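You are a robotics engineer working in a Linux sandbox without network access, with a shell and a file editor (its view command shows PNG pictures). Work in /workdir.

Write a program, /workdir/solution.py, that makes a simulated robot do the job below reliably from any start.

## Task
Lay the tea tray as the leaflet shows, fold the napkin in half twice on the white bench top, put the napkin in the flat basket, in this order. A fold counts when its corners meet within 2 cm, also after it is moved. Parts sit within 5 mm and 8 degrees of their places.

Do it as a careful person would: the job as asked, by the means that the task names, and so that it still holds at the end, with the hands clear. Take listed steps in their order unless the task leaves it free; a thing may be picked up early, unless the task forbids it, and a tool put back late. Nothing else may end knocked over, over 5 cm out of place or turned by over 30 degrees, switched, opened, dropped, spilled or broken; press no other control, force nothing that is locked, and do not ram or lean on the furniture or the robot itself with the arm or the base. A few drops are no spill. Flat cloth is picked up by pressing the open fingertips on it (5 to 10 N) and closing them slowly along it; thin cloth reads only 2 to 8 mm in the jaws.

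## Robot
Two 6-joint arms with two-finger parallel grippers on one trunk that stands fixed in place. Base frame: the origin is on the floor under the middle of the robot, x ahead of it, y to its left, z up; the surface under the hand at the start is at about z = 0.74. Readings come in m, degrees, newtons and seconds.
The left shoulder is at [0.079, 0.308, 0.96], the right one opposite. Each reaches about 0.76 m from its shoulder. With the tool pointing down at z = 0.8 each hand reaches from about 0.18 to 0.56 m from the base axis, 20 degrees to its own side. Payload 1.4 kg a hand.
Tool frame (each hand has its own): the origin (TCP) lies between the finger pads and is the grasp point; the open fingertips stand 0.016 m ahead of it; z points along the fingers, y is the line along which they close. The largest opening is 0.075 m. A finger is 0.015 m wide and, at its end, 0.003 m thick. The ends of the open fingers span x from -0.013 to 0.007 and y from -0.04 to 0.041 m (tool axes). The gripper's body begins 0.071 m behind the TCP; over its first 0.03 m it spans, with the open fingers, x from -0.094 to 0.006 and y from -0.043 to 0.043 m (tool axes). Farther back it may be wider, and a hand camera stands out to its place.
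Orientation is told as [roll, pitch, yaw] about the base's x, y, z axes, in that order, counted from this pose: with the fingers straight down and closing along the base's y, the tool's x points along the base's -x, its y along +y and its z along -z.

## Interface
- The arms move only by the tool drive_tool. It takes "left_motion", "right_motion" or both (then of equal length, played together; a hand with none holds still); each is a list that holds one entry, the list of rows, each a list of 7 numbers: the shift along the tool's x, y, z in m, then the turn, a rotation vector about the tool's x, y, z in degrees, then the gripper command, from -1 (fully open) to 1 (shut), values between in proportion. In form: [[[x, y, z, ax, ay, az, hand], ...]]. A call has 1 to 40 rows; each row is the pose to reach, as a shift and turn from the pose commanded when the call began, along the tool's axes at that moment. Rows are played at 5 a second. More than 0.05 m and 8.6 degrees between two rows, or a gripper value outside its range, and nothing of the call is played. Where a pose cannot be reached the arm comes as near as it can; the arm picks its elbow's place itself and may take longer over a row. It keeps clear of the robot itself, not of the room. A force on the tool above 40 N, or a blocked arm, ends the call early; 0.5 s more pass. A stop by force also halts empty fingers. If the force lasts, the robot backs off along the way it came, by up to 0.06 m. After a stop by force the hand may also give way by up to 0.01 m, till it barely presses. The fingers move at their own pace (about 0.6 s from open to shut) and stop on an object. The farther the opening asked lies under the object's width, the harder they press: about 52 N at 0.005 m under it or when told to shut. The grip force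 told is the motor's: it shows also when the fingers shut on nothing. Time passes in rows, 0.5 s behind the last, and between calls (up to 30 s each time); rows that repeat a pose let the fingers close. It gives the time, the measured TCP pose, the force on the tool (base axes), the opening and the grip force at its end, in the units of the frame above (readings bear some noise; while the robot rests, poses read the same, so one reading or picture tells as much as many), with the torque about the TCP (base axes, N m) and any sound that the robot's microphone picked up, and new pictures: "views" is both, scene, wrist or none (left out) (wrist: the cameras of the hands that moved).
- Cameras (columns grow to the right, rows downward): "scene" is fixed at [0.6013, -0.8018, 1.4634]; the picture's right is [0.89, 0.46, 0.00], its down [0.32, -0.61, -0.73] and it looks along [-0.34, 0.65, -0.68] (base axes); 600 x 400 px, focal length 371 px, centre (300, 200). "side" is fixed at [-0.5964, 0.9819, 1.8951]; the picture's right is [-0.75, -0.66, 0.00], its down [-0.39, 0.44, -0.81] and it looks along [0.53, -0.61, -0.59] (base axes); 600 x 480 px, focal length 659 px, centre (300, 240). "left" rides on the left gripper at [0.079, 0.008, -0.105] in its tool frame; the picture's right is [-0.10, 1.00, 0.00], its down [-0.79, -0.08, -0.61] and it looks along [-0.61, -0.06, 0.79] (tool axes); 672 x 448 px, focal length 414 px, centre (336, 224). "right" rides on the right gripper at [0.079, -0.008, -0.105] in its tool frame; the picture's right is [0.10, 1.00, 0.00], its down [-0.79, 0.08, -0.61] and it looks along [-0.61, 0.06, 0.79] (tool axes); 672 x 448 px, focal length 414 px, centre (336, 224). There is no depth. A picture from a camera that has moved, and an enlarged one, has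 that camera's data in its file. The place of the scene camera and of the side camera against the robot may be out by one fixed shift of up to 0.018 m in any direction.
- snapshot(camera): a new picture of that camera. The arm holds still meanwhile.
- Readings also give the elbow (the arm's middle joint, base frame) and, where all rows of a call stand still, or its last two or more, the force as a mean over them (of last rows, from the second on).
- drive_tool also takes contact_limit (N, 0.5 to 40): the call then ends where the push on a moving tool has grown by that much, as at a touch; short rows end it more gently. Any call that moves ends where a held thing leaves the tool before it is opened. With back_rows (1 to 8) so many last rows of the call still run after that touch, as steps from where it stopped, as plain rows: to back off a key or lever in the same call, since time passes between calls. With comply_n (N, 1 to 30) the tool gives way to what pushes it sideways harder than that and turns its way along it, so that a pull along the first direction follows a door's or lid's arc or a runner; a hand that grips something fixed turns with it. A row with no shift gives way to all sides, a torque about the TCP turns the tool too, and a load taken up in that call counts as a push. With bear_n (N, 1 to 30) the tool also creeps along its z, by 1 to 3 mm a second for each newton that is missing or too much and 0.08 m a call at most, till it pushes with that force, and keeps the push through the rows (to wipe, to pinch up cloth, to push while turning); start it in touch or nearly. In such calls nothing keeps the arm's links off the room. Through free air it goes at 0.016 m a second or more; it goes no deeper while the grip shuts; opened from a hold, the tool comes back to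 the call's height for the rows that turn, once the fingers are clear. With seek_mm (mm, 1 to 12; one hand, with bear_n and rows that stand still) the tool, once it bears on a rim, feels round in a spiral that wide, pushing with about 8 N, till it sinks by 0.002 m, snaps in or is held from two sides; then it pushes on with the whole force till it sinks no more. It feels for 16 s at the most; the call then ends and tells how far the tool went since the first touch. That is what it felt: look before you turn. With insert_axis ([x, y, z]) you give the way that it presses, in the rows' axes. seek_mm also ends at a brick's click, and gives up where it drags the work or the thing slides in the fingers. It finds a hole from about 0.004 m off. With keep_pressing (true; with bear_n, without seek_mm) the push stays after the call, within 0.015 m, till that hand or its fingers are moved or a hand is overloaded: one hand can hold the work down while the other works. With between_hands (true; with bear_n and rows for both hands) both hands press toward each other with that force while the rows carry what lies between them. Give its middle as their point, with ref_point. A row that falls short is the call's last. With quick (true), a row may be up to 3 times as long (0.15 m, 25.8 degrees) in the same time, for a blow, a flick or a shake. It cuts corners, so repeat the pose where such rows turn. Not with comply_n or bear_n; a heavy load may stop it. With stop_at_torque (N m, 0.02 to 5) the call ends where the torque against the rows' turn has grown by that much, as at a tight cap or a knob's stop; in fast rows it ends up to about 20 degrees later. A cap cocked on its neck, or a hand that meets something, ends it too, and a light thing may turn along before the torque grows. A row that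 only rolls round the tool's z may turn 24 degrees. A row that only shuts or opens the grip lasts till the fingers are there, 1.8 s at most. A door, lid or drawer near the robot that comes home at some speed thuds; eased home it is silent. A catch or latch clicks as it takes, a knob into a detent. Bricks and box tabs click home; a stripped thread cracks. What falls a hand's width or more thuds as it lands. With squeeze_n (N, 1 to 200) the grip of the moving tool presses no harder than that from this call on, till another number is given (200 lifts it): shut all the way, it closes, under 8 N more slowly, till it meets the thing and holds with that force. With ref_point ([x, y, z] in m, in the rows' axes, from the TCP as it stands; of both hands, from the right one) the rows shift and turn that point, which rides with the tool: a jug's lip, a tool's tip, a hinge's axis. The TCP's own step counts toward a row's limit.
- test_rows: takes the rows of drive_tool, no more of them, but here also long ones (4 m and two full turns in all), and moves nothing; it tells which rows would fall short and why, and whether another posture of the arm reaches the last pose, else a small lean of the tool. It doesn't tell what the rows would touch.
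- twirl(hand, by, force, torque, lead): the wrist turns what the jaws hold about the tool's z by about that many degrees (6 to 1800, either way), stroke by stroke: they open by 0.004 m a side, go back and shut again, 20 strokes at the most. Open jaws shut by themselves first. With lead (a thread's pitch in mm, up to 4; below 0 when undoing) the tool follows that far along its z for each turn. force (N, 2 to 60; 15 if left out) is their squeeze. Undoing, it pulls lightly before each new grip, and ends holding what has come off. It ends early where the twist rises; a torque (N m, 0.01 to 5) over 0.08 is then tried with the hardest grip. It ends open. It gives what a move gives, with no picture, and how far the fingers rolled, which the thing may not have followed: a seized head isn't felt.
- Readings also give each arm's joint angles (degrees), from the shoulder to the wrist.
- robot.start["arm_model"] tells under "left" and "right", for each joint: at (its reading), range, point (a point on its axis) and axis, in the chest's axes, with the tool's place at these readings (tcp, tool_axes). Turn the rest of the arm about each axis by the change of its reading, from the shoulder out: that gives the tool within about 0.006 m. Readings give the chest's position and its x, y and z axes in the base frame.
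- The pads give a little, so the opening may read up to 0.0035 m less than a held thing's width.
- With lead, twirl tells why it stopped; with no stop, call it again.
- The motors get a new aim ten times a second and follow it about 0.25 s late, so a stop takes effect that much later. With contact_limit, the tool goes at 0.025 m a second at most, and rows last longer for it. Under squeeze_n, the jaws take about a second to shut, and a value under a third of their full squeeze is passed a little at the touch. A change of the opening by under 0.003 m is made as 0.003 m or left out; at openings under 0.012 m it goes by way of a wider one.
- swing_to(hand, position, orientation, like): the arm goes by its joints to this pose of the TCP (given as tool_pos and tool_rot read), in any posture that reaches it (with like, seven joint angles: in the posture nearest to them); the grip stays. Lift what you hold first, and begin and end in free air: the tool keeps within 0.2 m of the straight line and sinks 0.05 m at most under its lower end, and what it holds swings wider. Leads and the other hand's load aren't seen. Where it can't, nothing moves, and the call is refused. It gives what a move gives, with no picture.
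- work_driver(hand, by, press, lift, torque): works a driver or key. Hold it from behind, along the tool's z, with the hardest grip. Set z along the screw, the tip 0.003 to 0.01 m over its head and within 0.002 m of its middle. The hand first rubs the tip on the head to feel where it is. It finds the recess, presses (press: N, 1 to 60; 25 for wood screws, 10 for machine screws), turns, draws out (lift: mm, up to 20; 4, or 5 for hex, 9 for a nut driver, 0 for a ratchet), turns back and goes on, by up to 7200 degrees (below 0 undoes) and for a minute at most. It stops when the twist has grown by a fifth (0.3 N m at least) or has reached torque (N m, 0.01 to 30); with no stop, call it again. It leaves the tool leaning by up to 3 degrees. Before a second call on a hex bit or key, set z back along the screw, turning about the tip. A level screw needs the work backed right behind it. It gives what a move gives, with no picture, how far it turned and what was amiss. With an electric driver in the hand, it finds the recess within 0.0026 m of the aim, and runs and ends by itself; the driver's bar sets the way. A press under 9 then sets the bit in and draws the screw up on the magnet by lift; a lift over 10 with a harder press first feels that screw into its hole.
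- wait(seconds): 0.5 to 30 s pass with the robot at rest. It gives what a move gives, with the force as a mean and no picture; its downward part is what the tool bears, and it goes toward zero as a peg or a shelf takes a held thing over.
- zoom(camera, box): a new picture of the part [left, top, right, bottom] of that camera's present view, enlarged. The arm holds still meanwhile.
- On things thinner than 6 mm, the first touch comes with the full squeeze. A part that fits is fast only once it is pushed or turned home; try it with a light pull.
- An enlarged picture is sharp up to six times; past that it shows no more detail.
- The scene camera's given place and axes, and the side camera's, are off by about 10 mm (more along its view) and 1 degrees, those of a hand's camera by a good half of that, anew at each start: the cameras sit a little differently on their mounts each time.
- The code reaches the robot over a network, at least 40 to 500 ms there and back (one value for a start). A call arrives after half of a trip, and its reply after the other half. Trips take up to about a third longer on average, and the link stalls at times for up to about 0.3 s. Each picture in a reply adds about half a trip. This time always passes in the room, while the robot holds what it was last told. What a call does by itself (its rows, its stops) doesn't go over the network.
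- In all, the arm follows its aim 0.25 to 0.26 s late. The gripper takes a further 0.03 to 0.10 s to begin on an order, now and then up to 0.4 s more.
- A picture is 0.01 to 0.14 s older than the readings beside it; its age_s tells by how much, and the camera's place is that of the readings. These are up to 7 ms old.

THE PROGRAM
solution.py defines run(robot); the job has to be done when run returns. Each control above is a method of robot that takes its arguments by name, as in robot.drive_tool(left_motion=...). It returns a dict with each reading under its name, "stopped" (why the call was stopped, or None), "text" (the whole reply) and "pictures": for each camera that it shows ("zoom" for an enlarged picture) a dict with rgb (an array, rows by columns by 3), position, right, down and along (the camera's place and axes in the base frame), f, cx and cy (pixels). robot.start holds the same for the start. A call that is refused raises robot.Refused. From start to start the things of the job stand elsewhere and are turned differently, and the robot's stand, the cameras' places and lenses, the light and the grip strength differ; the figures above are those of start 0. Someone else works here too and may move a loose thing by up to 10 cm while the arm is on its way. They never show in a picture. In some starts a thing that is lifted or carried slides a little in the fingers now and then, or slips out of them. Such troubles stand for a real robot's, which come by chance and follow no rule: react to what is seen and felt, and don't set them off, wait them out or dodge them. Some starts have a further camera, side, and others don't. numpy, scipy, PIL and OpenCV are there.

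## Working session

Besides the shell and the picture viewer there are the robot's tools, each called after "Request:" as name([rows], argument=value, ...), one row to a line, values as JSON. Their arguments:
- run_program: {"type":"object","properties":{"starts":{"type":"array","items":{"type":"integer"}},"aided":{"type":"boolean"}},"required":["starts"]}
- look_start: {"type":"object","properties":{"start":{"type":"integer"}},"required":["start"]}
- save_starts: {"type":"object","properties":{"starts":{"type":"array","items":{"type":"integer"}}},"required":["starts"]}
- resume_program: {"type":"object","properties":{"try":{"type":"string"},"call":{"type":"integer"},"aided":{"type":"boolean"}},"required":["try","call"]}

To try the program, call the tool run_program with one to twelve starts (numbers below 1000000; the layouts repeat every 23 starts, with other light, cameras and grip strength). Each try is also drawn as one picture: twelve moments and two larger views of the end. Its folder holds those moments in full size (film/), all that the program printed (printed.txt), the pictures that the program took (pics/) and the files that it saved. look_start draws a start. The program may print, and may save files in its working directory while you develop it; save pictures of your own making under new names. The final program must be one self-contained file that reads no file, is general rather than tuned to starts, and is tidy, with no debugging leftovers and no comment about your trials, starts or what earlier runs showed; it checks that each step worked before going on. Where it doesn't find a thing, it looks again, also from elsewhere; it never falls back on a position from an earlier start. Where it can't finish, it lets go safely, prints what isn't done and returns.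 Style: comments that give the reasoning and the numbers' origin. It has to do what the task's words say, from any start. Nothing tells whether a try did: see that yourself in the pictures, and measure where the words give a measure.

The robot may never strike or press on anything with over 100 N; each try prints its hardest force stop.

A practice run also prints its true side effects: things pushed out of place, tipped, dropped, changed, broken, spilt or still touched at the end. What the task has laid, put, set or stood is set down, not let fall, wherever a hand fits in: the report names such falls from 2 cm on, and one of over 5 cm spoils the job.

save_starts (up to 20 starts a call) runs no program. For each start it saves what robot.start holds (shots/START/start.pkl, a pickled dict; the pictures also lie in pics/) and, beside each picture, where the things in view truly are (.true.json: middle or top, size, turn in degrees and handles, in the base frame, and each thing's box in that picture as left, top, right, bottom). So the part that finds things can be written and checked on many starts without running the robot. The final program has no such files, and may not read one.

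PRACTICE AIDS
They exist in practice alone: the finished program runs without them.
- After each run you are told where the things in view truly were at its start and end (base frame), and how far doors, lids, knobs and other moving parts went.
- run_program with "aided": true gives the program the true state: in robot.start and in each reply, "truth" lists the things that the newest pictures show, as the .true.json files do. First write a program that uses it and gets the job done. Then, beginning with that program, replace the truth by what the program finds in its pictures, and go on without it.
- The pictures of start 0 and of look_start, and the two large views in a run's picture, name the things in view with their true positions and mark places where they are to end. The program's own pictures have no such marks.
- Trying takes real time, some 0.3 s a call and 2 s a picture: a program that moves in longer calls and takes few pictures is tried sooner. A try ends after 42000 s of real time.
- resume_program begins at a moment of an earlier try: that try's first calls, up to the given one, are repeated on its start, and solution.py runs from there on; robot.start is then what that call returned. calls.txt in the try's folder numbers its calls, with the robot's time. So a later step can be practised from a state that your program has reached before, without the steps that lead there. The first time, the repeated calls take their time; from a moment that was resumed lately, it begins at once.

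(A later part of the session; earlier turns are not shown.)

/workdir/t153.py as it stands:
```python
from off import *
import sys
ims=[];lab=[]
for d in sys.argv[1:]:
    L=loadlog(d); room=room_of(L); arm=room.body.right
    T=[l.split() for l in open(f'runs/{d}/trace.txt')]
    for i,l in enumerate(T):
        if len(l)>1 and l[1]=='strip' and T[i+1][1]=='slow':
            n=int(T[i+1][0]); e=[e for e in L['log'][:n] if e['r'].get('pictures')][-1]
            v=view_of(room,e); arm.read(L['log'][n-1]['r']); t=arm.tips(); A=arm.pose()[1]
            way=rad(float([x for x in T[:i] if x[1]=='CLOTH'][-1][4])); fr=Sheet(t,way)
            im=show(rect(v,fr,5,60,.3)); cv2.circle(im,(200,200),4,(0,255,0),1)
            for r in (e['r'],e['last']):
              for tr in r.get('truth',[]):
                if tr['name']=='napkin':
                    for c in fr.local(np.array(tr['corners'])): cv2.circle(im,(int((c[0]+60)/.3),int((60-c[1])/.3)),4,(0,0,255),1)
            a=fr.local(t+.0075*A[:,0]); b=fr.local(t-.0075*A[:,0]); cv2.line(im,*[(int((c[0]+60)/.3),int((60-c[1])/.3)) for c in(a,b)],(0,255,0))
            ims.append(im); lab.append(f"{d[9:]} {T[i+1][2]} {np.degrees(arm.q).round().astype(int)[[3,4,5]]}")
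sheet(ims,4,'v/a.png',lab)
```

```bash
cd /workdir && sed -n '/===== fold/,$p' runs/051_start306/trace.txt | cut -c1-200; python3 t153.py 051_start306 051_start299 051_start310 051_start311 051_start313 051_start319 051_start315 051_start312 051_start300
```

```text
367 ===== fold clock 696 real 2212
374 CLOTH [0.307,0.314] [0.353,-0.149,0.74] -3 0.98
374 flat [153,150,1] [146,-154,1] [-156,-154,2] [-149,151,1] 74.9 74.9 125
374 SHEET [0.3,-0.002,0.74] 8 19.3
386 slow 2.0 2.0
388 pinched [151,130,1] [146,-128,1] [-156,-127,2] [-150,126,1] 2.0 1.7 
393 laid [300,160,2] [297,157,1] [-5,154,1] [-2,149,2] 2.0 1.7 
400 CLOTH [0.154,0.311] [0.407,-0.139,0.74] 9 1.0
402 corners +1+1 r seen [-4,2] true [0,2,0] [3,5,-1] MAX 3
405 corners -1+1 l seen [6,2] true [-4,-3,-1] [0,3,0] MAX 6
408 LANDMARK Basket [0.2,-0.8,3.9] 0.1
408 SHEET [0.32,-0.06,0.74] 24 13.7
408 strip [300,152,2] [297,149,1] [-5,150,1] [-2,144,2] 74.6 74.9 
417 slow 0.0
418 PRINT Trying again: the right hand has not got hold of the napkin. ['work_napkin2950', 'second_fold2741', 'take_end2686', 'take_crease2442', 'check_cloth2348']
428 CLOTH [0.154,0.305] [0.404,-0.14,0.74] 10 1.0
430 LANDMARK Basket [0.1,-1.7,0.5] -0.1
430 SHEET [0.32,-0.06,0.74] 24 13.3
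430 strip [299,154,2] [296,150,1] [-7,155,1] [-3,150,2] 74.6 74.6 
442 slow 0.0
443 PRINT Trying again: the right hand has not got hold of the napkin. ['work_napkin2950', 'second_fold2741', 'take_end2686', 'take_crease2442', 'check_cloth2348']
453 CLOTH [0.154,0.303] [0.401,-0.139,0.74] 11 1.0
455 LANDMARK Basket [0.4,-2.1,0.6] -0.1
455 SHEET [0.32,-0.06,0.74] 24 13.3
455 strip [299,153,2] [297,151,1] [-6,155,1] [-3,149,2] 74.6 74.6 
464 slow 0.0
465 PRINT Trying again: the right hand has not got hold of the napkin. ['work_napkin2950', 'second_fold2741', 'take_end2686', 'take_crease2442', 'check_cloth2348']
475 CLOTH [0.154,0.302] [0.399,-0.139,0.74] 12 1.0
477 LANDMARK Basket [0.4,-2.,0.5] -0.1
477 SHEET [0.32,-0.06,0.74] 24 13.3
477 strip [299,153,2] [297,149,1] [-6,156,1] [-3,150,2] 74.6 74.9 
490 slow 0.0
491 PRINT Trying again: the right hand has not got hold of the napkin. ['work_napkin2950', 'second_fold2741', 'take_end2686', 'take_crease2442', 'check_cloth2348']
501 CLOTH [0.154,0.303] [0.396,-0.138,0.74] 13 1.0
501 PRINT Giving up: four attempts did not do it. ['run2985', 'g3097', 'fold_napkin2965', 'work_napkin2958']
501 PRINT Not done: folding the napkin twice, putting the napkin in the basket, evening the corners of the napkin. 
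506 basket [37,-148,1] [34,-146,-1] [-33,150,-1] [-38,145,1] at [176,299,2] MAX 306 74.6 74.6 
506 ===== end clock 1041 real 3488
```

View /workdir/v/a.png

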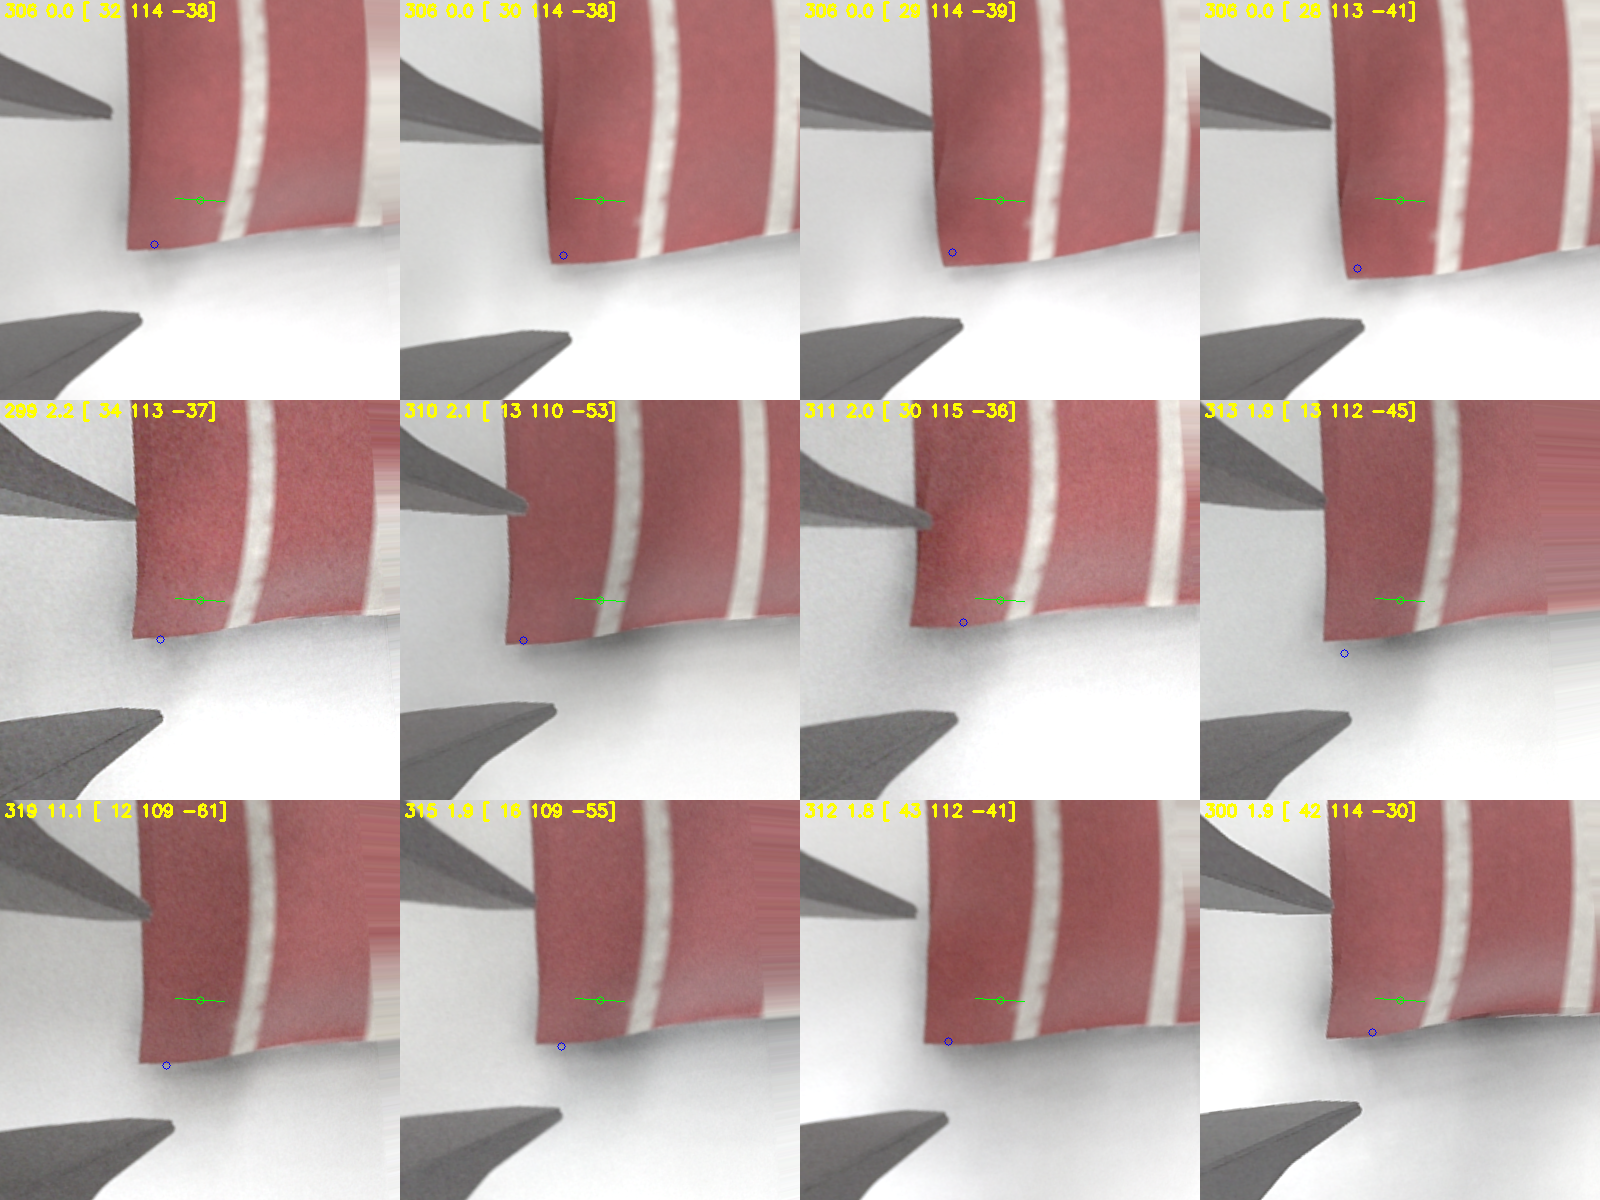

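```bash
cd /workdir; wc -l src/*.py; cat mk.sh; cat exp/probe.py; cat exp/full.py
```

```text
    79 src/10_geometry.py
   162 src/20_arm.py
   113 src/25_body.py
   133 src/30_view.py
   244 src/35_calibrate.py
    98 src/40_shapes.py
   227 src/45_parts.py
    40 src/47_leaflet.py
   220 src/50_room.py
   173 src/60_survey.py
   488 src/70_tray.py
   206 src/80_napkin.py
   277 src/82_pinch.py
   479 src/85_folds.py
    54 src/90_run.py
  2993 total
#!/bin/sh
cd /workdir; cat src/*.py exp/devlog.py exp/cals.py exp/nap.py "$@" > solution.py
ROOM=[None]; ORDER=[2,1,0,3]
SHOTS={'fin':(40,90,40),'apex':(90,70,60),'low':(75,70,20),'gripped':(100,70,10),'entry':(0,200,10),'in':(0,0,20)}
def fmt(L): return [str(l.round().astype(int).tolist()).replace(' ','') for l in np.atleast_2d(L)]
def picture(tag,at,arm=None):
    robot=LOG[0]; robot.tag=tag
    if arm: robot.snapshot(camera=arm.side)
    else: shot(robot,at,55)
    robot.tag=''
def probe(label,sheet,value=None,idx=None):
    robot=LOG[0]; C=nap(robot); gaps=['%.1f'%(a.gap*1e3) for a in ROOM[0].body.arms]
    if label in SHOTS and PICS[0]: picture(label,sheet.at(*SHOTS[label]))
    if C is None: trace(label,'no truth',*gaps); return value
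    C=C[ORDER]; L=sheet.local(C)
    if idx is not None:
        true=C[idx:idx+2].mean(0); miss=value-true
        if idx==0: miss[2]=0
        trace(label,*fmt(L),'seen',*fmt(sheet.local(value)),'off %d'%(np.linalg.norm(miss)*1e3)); return value if np.linalg.norm(miss)<TRUST[0] else (true if idx else at_height(true,BENCH))
    if label=='corners':
        sg,c,top=value; T=(C-c.place)@np.c_[c.across,c.along,UP]*1e3; T=T[np.linalg.norm(T,axis=1)<80]
        trace(label,'%+d%+d'%sg,c.arm.side[0],'seen',*fmt(top),'true',*(fmt(T) if len(T) else []),'MAX %d'%(cdist(T,T).max() if len(T) else 0)); return
    if label in('down','low','packet','gripped','entry','in','done','basket'):
        trace(label,*fmt(L-L.mean(0)),'at',*fmt(L.mean(0)),'MAX %d'%(cdist(C,C).max()*1e3),*gaps,'' if value is None else round(value))
    else: trace(label,*fmt(L),*gaps,'' if value is None else round(value))
PICS=[True]; TRUST=[.012]
def guarded(body):
    def run(robot):
        robot,room,n=setup(robot); ROOM[0]=room
        try: body(robot,room,n)
        except Trouble as e:
            import traceback; trace('GAVE UP',e,[f.name+str(f.lineno) for f in traceback.extract_tb(e.__traceback__)])
        except Exception:
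            import traceback; trace(traceback.format_exc()); print('CRASH')
        finally: save_room(robot,room)
    return run
def devs(name,plan):
    trace('PLAN',name,round(plan.cost,1))
PROBE=[None]

import os,traceback
_run,_Room,_lay,_survey,_fold,_away,_even=run,Room,lay_tray,survey,fold_napkin,put_napkin_away,check_folds
class Room(_Room):
    def __init__(s,b): _Room.__init__(s,b); ROOM[0]=s
def _timed(name,f):
    def g(room):
        LOG[0].tag=name; trace('=====',name,'clock',round(LOG[0].last['clock']),'real',round(time.time()-T0)); f(room)
    return g
survey,lay_tray,fold_napkin,put_napkin_away,check_folds=[_timed(n,f) for n,f in(('survey',_survey),('tray',_lay),('fold',_fold),("away",_away),("even",_even))]
_print=print
def print(*a,**k):
    _print(*a,**k)
    if 'file' not in k:
        e=sys.exc_info()[1]; trace('PRINT',*a,[f.name+str(f.lineno) for f in traceback.extract_tb(e.__traceback__)] if e else '')
def run(robot):
    global T0
    T0=time.time(); robot=LOG[0]=Logged(robot); TRUST[0]=1e9; PICS[0]=False
    try: _run(robot); probe('basket',basket_sheet(ROOM[0])) if ROOM[0].basket else 0
    except Exception: trace(traceback.format_exc()); _print('CRASH')
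    finally: trace('===== end','clock',round(robot.last['clock']),'real',round(time.time()-T0)); save_room(robot,ROOM[0])
```

```bash
cd /workdir; cat src/82_pinch.py
```

```text
# ---------------------------------------------------------------- hands at the cloth

class Pinch(namedtuple('Pinch', 'arm tips way lean tilt spin')):
    """A hand at the cloth, known by the middle of its fingertips.

    From straight down the fingers lean toward the compass direction `way` and tilt to the left of it.
    With a spin of 90 degrees about themselves, either way round, they close along `way`.
    """

    @property
    def axes(self):
        return about_z(self.way) @ turn([0, -self.lean, 0]) @ turn([self.tilt, 0, 0]) @ FINGERS_DOWN @ about_z(self.spin)

    def shifted(self, by):
        return self._replace(tips=self.tips + by)

    def backed(self, by):
        return self.shifted(-by * self.axes[:, 2])

    def opened(self, gap):
        """Where the hand is once it has opened this far with its lower finger staying put."""
        across_jaws = self.axes[:, 1]
        return self.shifted(gap / 2 * np.sign(across_jaws[2]) * across_jaws)

    def toward(self, other, share):
        return Pinch(self.arm, *(a + share * (b - a) for a, b in zip(self[1:], other[1:])))

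    def posture(self, seed=None):
        return self.arm.solve(self.tips - FINGERTIP * self.axes[:, 2], self.axes, seed)

    def reached(self, seed):
        """The posture, with the fingers leaning outward by as much as a bent elbow demands."""
        level = flat(self.arm.bearing(self.tips)[0] - np.pi / 2)
        for lean in rad(np.arange(0, 25, 2)):
            axes = turn(lean * level) @ self.axes
            q = self.arm.solve(self.tips - FINGERTIP * axes[:, 2], axes, seed)
            if q is not None and self.arm.elbow(q) > TIGHT_ELBOW:
                return q
        q = self.posture(seed)
        if q is None:
            raise Trouble(f'the {self.arm.side} arm does not reach that far')
        return q


# A pinch that the cloth calls for; the changes of its way, lean, tilt and spin (degrees) that the cloth
# puts up with; the opening; and a function that gives the other pinches that go with it.
Station = namedtuple('Station', 'pinch leeway gap company', defaults=(((), (), (), ()), 0.0, lambda pinch: []))
Plan = namedtuple('Plan', 'cost stages')
NO_PLAN = Plan(np.inf, None)
TIGHT_ELBOW = rad(31)


def strain(value, easy, limit):
    """A cost that grows from 0, where a value is easy, to 3 at its limit, and has no end beyond that."""
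    share = (value - easy) / (limit - easy)
    return np.inf if share > 1 else 3 * max(0.0, share) ** 2


class Planner:
    """Picks, within the stations' leeway, pinches that the arms reach with ease and that keep them clear."""

    def __init__(self, room):
        self.room = room
        # Near the tea set, each arm is some 5 mm unsure of where the other has put things.
        self.gauges = {arm: room.gauge(arm, alone=True, touching=True, margin=0.006) for arm in room.body.arms}

    def fit(self, station, change):
        """The station's pinch with a change, what it costs the arm, and the balls that fill the arm."""
        pinch = Pinch(*station.pinch[:2], *(np.array(station.pinch[2:]) + rad(change)))
        cost, balls = 0.0, []
        for one in [pinch] + station.company(pinch):
            q = one.posture()
            elbow = 0.0 if q is None else one.arm.elbow(q)
            if elbow < TIGHT_ELBOW:
                return pinch, np.inf, None
            play = np.minimum(q - one.arm.low, one.arm.high - q).min()
            cost = max(cost, strain(elbow, EASY_ELBOW + 0.1, TIGHT_ELBOW) + strain(play, rad(12), rad(1))
                       + strain(self.gauges[one.arm](q, station.gap), 0.02, 0.002))
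            balls.append(arm_balls(one.arm, q, station.gap))
        return pinch, cost, [np.concatenate(column) for column in zip(*balls)]

    def choose(self, stage, changes_before, limit):
        """The cheapest pinches for one stage: (cost, pinches, their changes). Ten degrees of change cost 1."""
        offers = [[((abs(change).sum() + abs(change - before).sum() / 2) / 10, change, cache(partial(self.fit, station, change)))
                   for change in np.array(list(product(*((0, *more) for more in station.leeway))))]
                  for station, before in zip(stage, changes_before)]
        best = limit, None, None
        for offer in sorted(product(*offers), key=lambda offer: sum(cost for cost, _, _ in offer)):
            costs, changes, fits = zip(*offer)
            if sum(costs) >= best[0]:
                break
            pinches, strains, balls = zip(*(fit() for fit in fits))
            cost = sum(costs) + sum(strains)
            if cost < best[0] and len(balls) == 2:
                (one, radii), (other, other_radii) = balls
                cost += strain((cdist(one, other) - radii[:, None] - other_radii).min(), 0.018, 0.004)
            if cost < best[0]:
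                best = cost, list(pinches), changes
        return best

    def arrange(self, stages, limit=np.inf):
        """A plan, cheaper than `limit`, for stages that each hold a station for one hand or for both."""
        total, chosen, changes = 0.0, [], {}
        for stage in stages:
            arms = [station.pinch.arm for station in stage]
            cost, pinches, new = self.choose(stage, [changes.get(arm, 0) for arm in arms], limit - total)
            if not pinches:
                return NO_PLAN
            total, chosen = total + cost, chosen + [pinches]
            changes.update(zip(arms, new))
        return Plan(total, chosen)


def move(room, stages, step=0.012, rows=None, **options):
    """Move the hands together through stages, each a pinch for every hand, by `step` a row or in so many rows a stage."""
    tracks = {pinch.arm: [pinch.arm.goal] for pinch in stages[0]}
    for before, after in zip([[arm.pinch for arm in tracks]] + stages, stages):
        count = rows or 1 + int(max(max(np.linalg.norm(b.tips - a.tips) / step, np.linalg.norm(turn_of(b.axes @ a.axes.T)) / rad(6))
                                    for a, b in zip(before, after)))
        for (a, b), row in product(zip(before, after), range(count)):
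            tracks[a.arm].append(a.toward(b, (row + 1) / count).reached(tracks[a.arm][-1]))
    if not room.body.play({arm: track[1:] for arm, track in tracks.items()}, cloth=True, **options):
        raise Trouble('a hand was stopped at the napkin')
    for pinch in stages[-1]:
        pinch.arm.pinch = pinch


def raised(pinches, by):
    return [pinch.shifted(by * UP) for pinch in pinches]


def hover(room, pinch, gap):
    """Take the open hand to a pinch by a clear way."""
    goal = pinch.posture()
    if goal is None or not room.go(pinch.arm, goal, gap):
        raise Trouble(f'no clear way for the {pinch.arm.side} hand to the napkin')
    pinch.arm.pinch = pinch


def feel_bench(arm, height):
    """The middle of the fingertips is known to be this far above the bench: take the arm's error in height out."""
    arm.shift = arm.shift - (arm.tips()[2] - BENCH - height) * UP


def change_jaws(room, pinches, gap):
    """Go to these pinches while the opening changes in step, by 8 mm a row."""
    count = 2 + int(abs(gap - pinches[0].arm.jaws) / 0.008)
    move(room, [pinches], rows=count, gaps={pinch.arm: np.linspace(pinch.arm.jaws, gap, count + 1)[1:] for pinch in pinches})


def shut(room, pinches, pushes=None):
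    """Shut the jaws slowly, which a low squeeze does, and then hard."""
    for _ in range(4):
        move(room, [pinches], rows=1, gaps={pinch.arm: 0.0 for pinch in pinches}, pushes=pushes, squeeze_n=30)
        trace('slow', *[round(pinch.arm.gap * 1e3, 1) for pinch in pinches])
        if all(pinch.arm.gap < 0.006 for pinch in pinches):
            break
    move(room, [pinches], rows=3, pushes=pushes, squeeze_n=200)


def check_cloth(pinches, least=0.0007):
    """The jaws read 1.1 mm on one ply and 1.6 to 2.2 mm on two."""
    for pinch in pinches:
        if pinch.arm.gap < least:
            raise Trouble(f'the {pinch.arm.side} hand has not got hold of the napkin')


def let_go(room, pinches, gap=0.016):
    """Open just enough, and draw the fingers out along themselves."""
    wide = [pinch.opened(gap) for pinch in pinches]
    change_jaws(room, wide, gap)
    move(room, [[pinch.backed(0.05) for pinch in wide]], 0.008)


def feel_cloth(pinches):
    """The fingertips rest on the cloth, a millimetre above these pinches."""
    for pinch in pinches:
        feel_bench(pinch.arm, pinch.tips[2] - BENCH + 0.001)


def press(room, pinches, force):
    """Press the fingertips on the cloth till the force reads right; gives the pushes for that."""
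    pushes = {pinch.arm: 0.0 for pinch in pinches}
    for _ in range(4):
        more = {arm: np.clip(push + force - arm.force[2], 0, 20) for arm, push in pushes.items()}
        feel_cloth(pinches)
        for pinch in pinches:
            pinch.arm.goal, pinch.arm.pinch = pinch.posture(pinch.arm.goal), pinch
        move(room, [pinches], rows=5, pushes={arm: np.interp(range(1, 6), [0, 3], [pushes[arm], more[arm]]) for arm in more})
        pushes = more
        if all(abs(arm.force[2] - force) < 1.5 for arm in pushes):
            break
    feel_cloth(pinches)
    return pushes


def unpress(room, pinches, pushes):
    move(room, [pinches], rows=3, pushes={arm: np.linspace(push, 0, 4)[1:] for arm, push in pushes.items()})


def lean_on(room, pinches, gap, force):
    """Bring the open hands straight down on the cloth and press; gives the pushes."""
    for pinch in raised(pinches, 0.05):
        hover(room, pinch, gap)
    check_unmoved(room, pinches[-1].arm)
    move(room, [raised(pinches, 0.025)])
    room.body.settle([pinch.arm for pinch in pinches], 0.001, 3)
    move(room, [raised(pinches, -0.004)], 0.004)
    return press(room, pinches, force)


def pinch_shut(room, pinches, gap, pushes, least=0.0007):
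    """Shut the jaws, which press on the cloth, and take the pressure off."""
    shut(room, pinches, pushes)
    try:
        check_cloth(pinches, least)
    except Trouble:
        # Opening under pressure smooths a ridge out again.
        move(room, [pinches], rows=6, gaps={arm: np.linspace(0.01, gap, 6) for arm in pushes}, pushes=pushes)
        raise
    finally:
        unpress(room, pinches, pushes)
    feel_cloth(pinches)


def astride(pinch, gap):
    """The open hand that shuts to this pinch with its lower fingertip keeping its height."""
    return pinch.shifted(gap / 2 * abs(pinch.axes[2, 1]) * UP)


def crease_company(gap, pinch):
    beside = astride(pinch, gap).shifted(-0.02 * flat(pinch.way))
    return [astride(pinch, gap), beside, beside.shifted(0.04 * UP)]


def touch_bench(room, pinch, height):
    """Learn the bench's level with the lower fingertip, which lies this far below the middle of the two."""
    move(room, [raised([pinch], 0.008)])
    room.body.settle([pinch.arm], 0.001, 3)
    move(room, [raised([pinch], -0.007)] * 2, 0.004)
    feel_bench(pinch.arm, height)


def take_crease(room, pinch, gap, run_up):
    """Grip a crease without pressing on it, which would shift the layers: the lower finger skims the bench.

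    With `run_up` the hand advances as it shuts, so that the upper finger comes nearly straight down
    and does not drag the top layer of a crease that stands high.
    """
    over, beside, above = crease_company(gap, pinch)
    hover(room, above, gap)
    check_unmoved(room, pinch.arm)
    touch_bench(room, beside, over.tips[2] - pinch.tips[2])
    way_in = [raised([beside], 0.005), raised([beside], 0.002)] if run_up else [*(raised([one], 0.022) for one in (beside, over)), [over]]
    move(room, way_in, 0.008)
    room.body.settle([pinch.arm], 0.001, 3)
    change_jaws(room, [pinch], 0.012)
    shut(room, [pinch])
    check_cloth([pinch])


def deeper(pinch, attempt):
    """Each new attempt at a crease bites 3 mm deeper."""
    return pinch.shifted(0.003 * attempt * flat(pinch.way))


def set_cloth_down(room):
    """After trouble: lower the shut hands together till one is 35 mm over the bench, clear of any rim, and open them."""
    arms = [arm for arm in room.body.arms if arm.jaws == 0 and not arm.load]
    for arm in arms:
        room.body.renew_aim(arm)
    drop = min((arm.tips()[2] - BENCH - 0.035 for arm in arms), default=0.0)
    tracks = {arm: straight(arm, arm.goal, arm.pose(arm.goal)[0] - drop * UP, arm.pose(arm.goal)[1]) for arm in arms}
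    if drop > 0 and all(tracks.values()):
        room.body.play(tracks, cloth=True, contact_limit=20)
    if arms:
        room.body.play({arm: [arm.goal] * 3 for arm in arms}, {arm: 0.03 for arm in arms})
```

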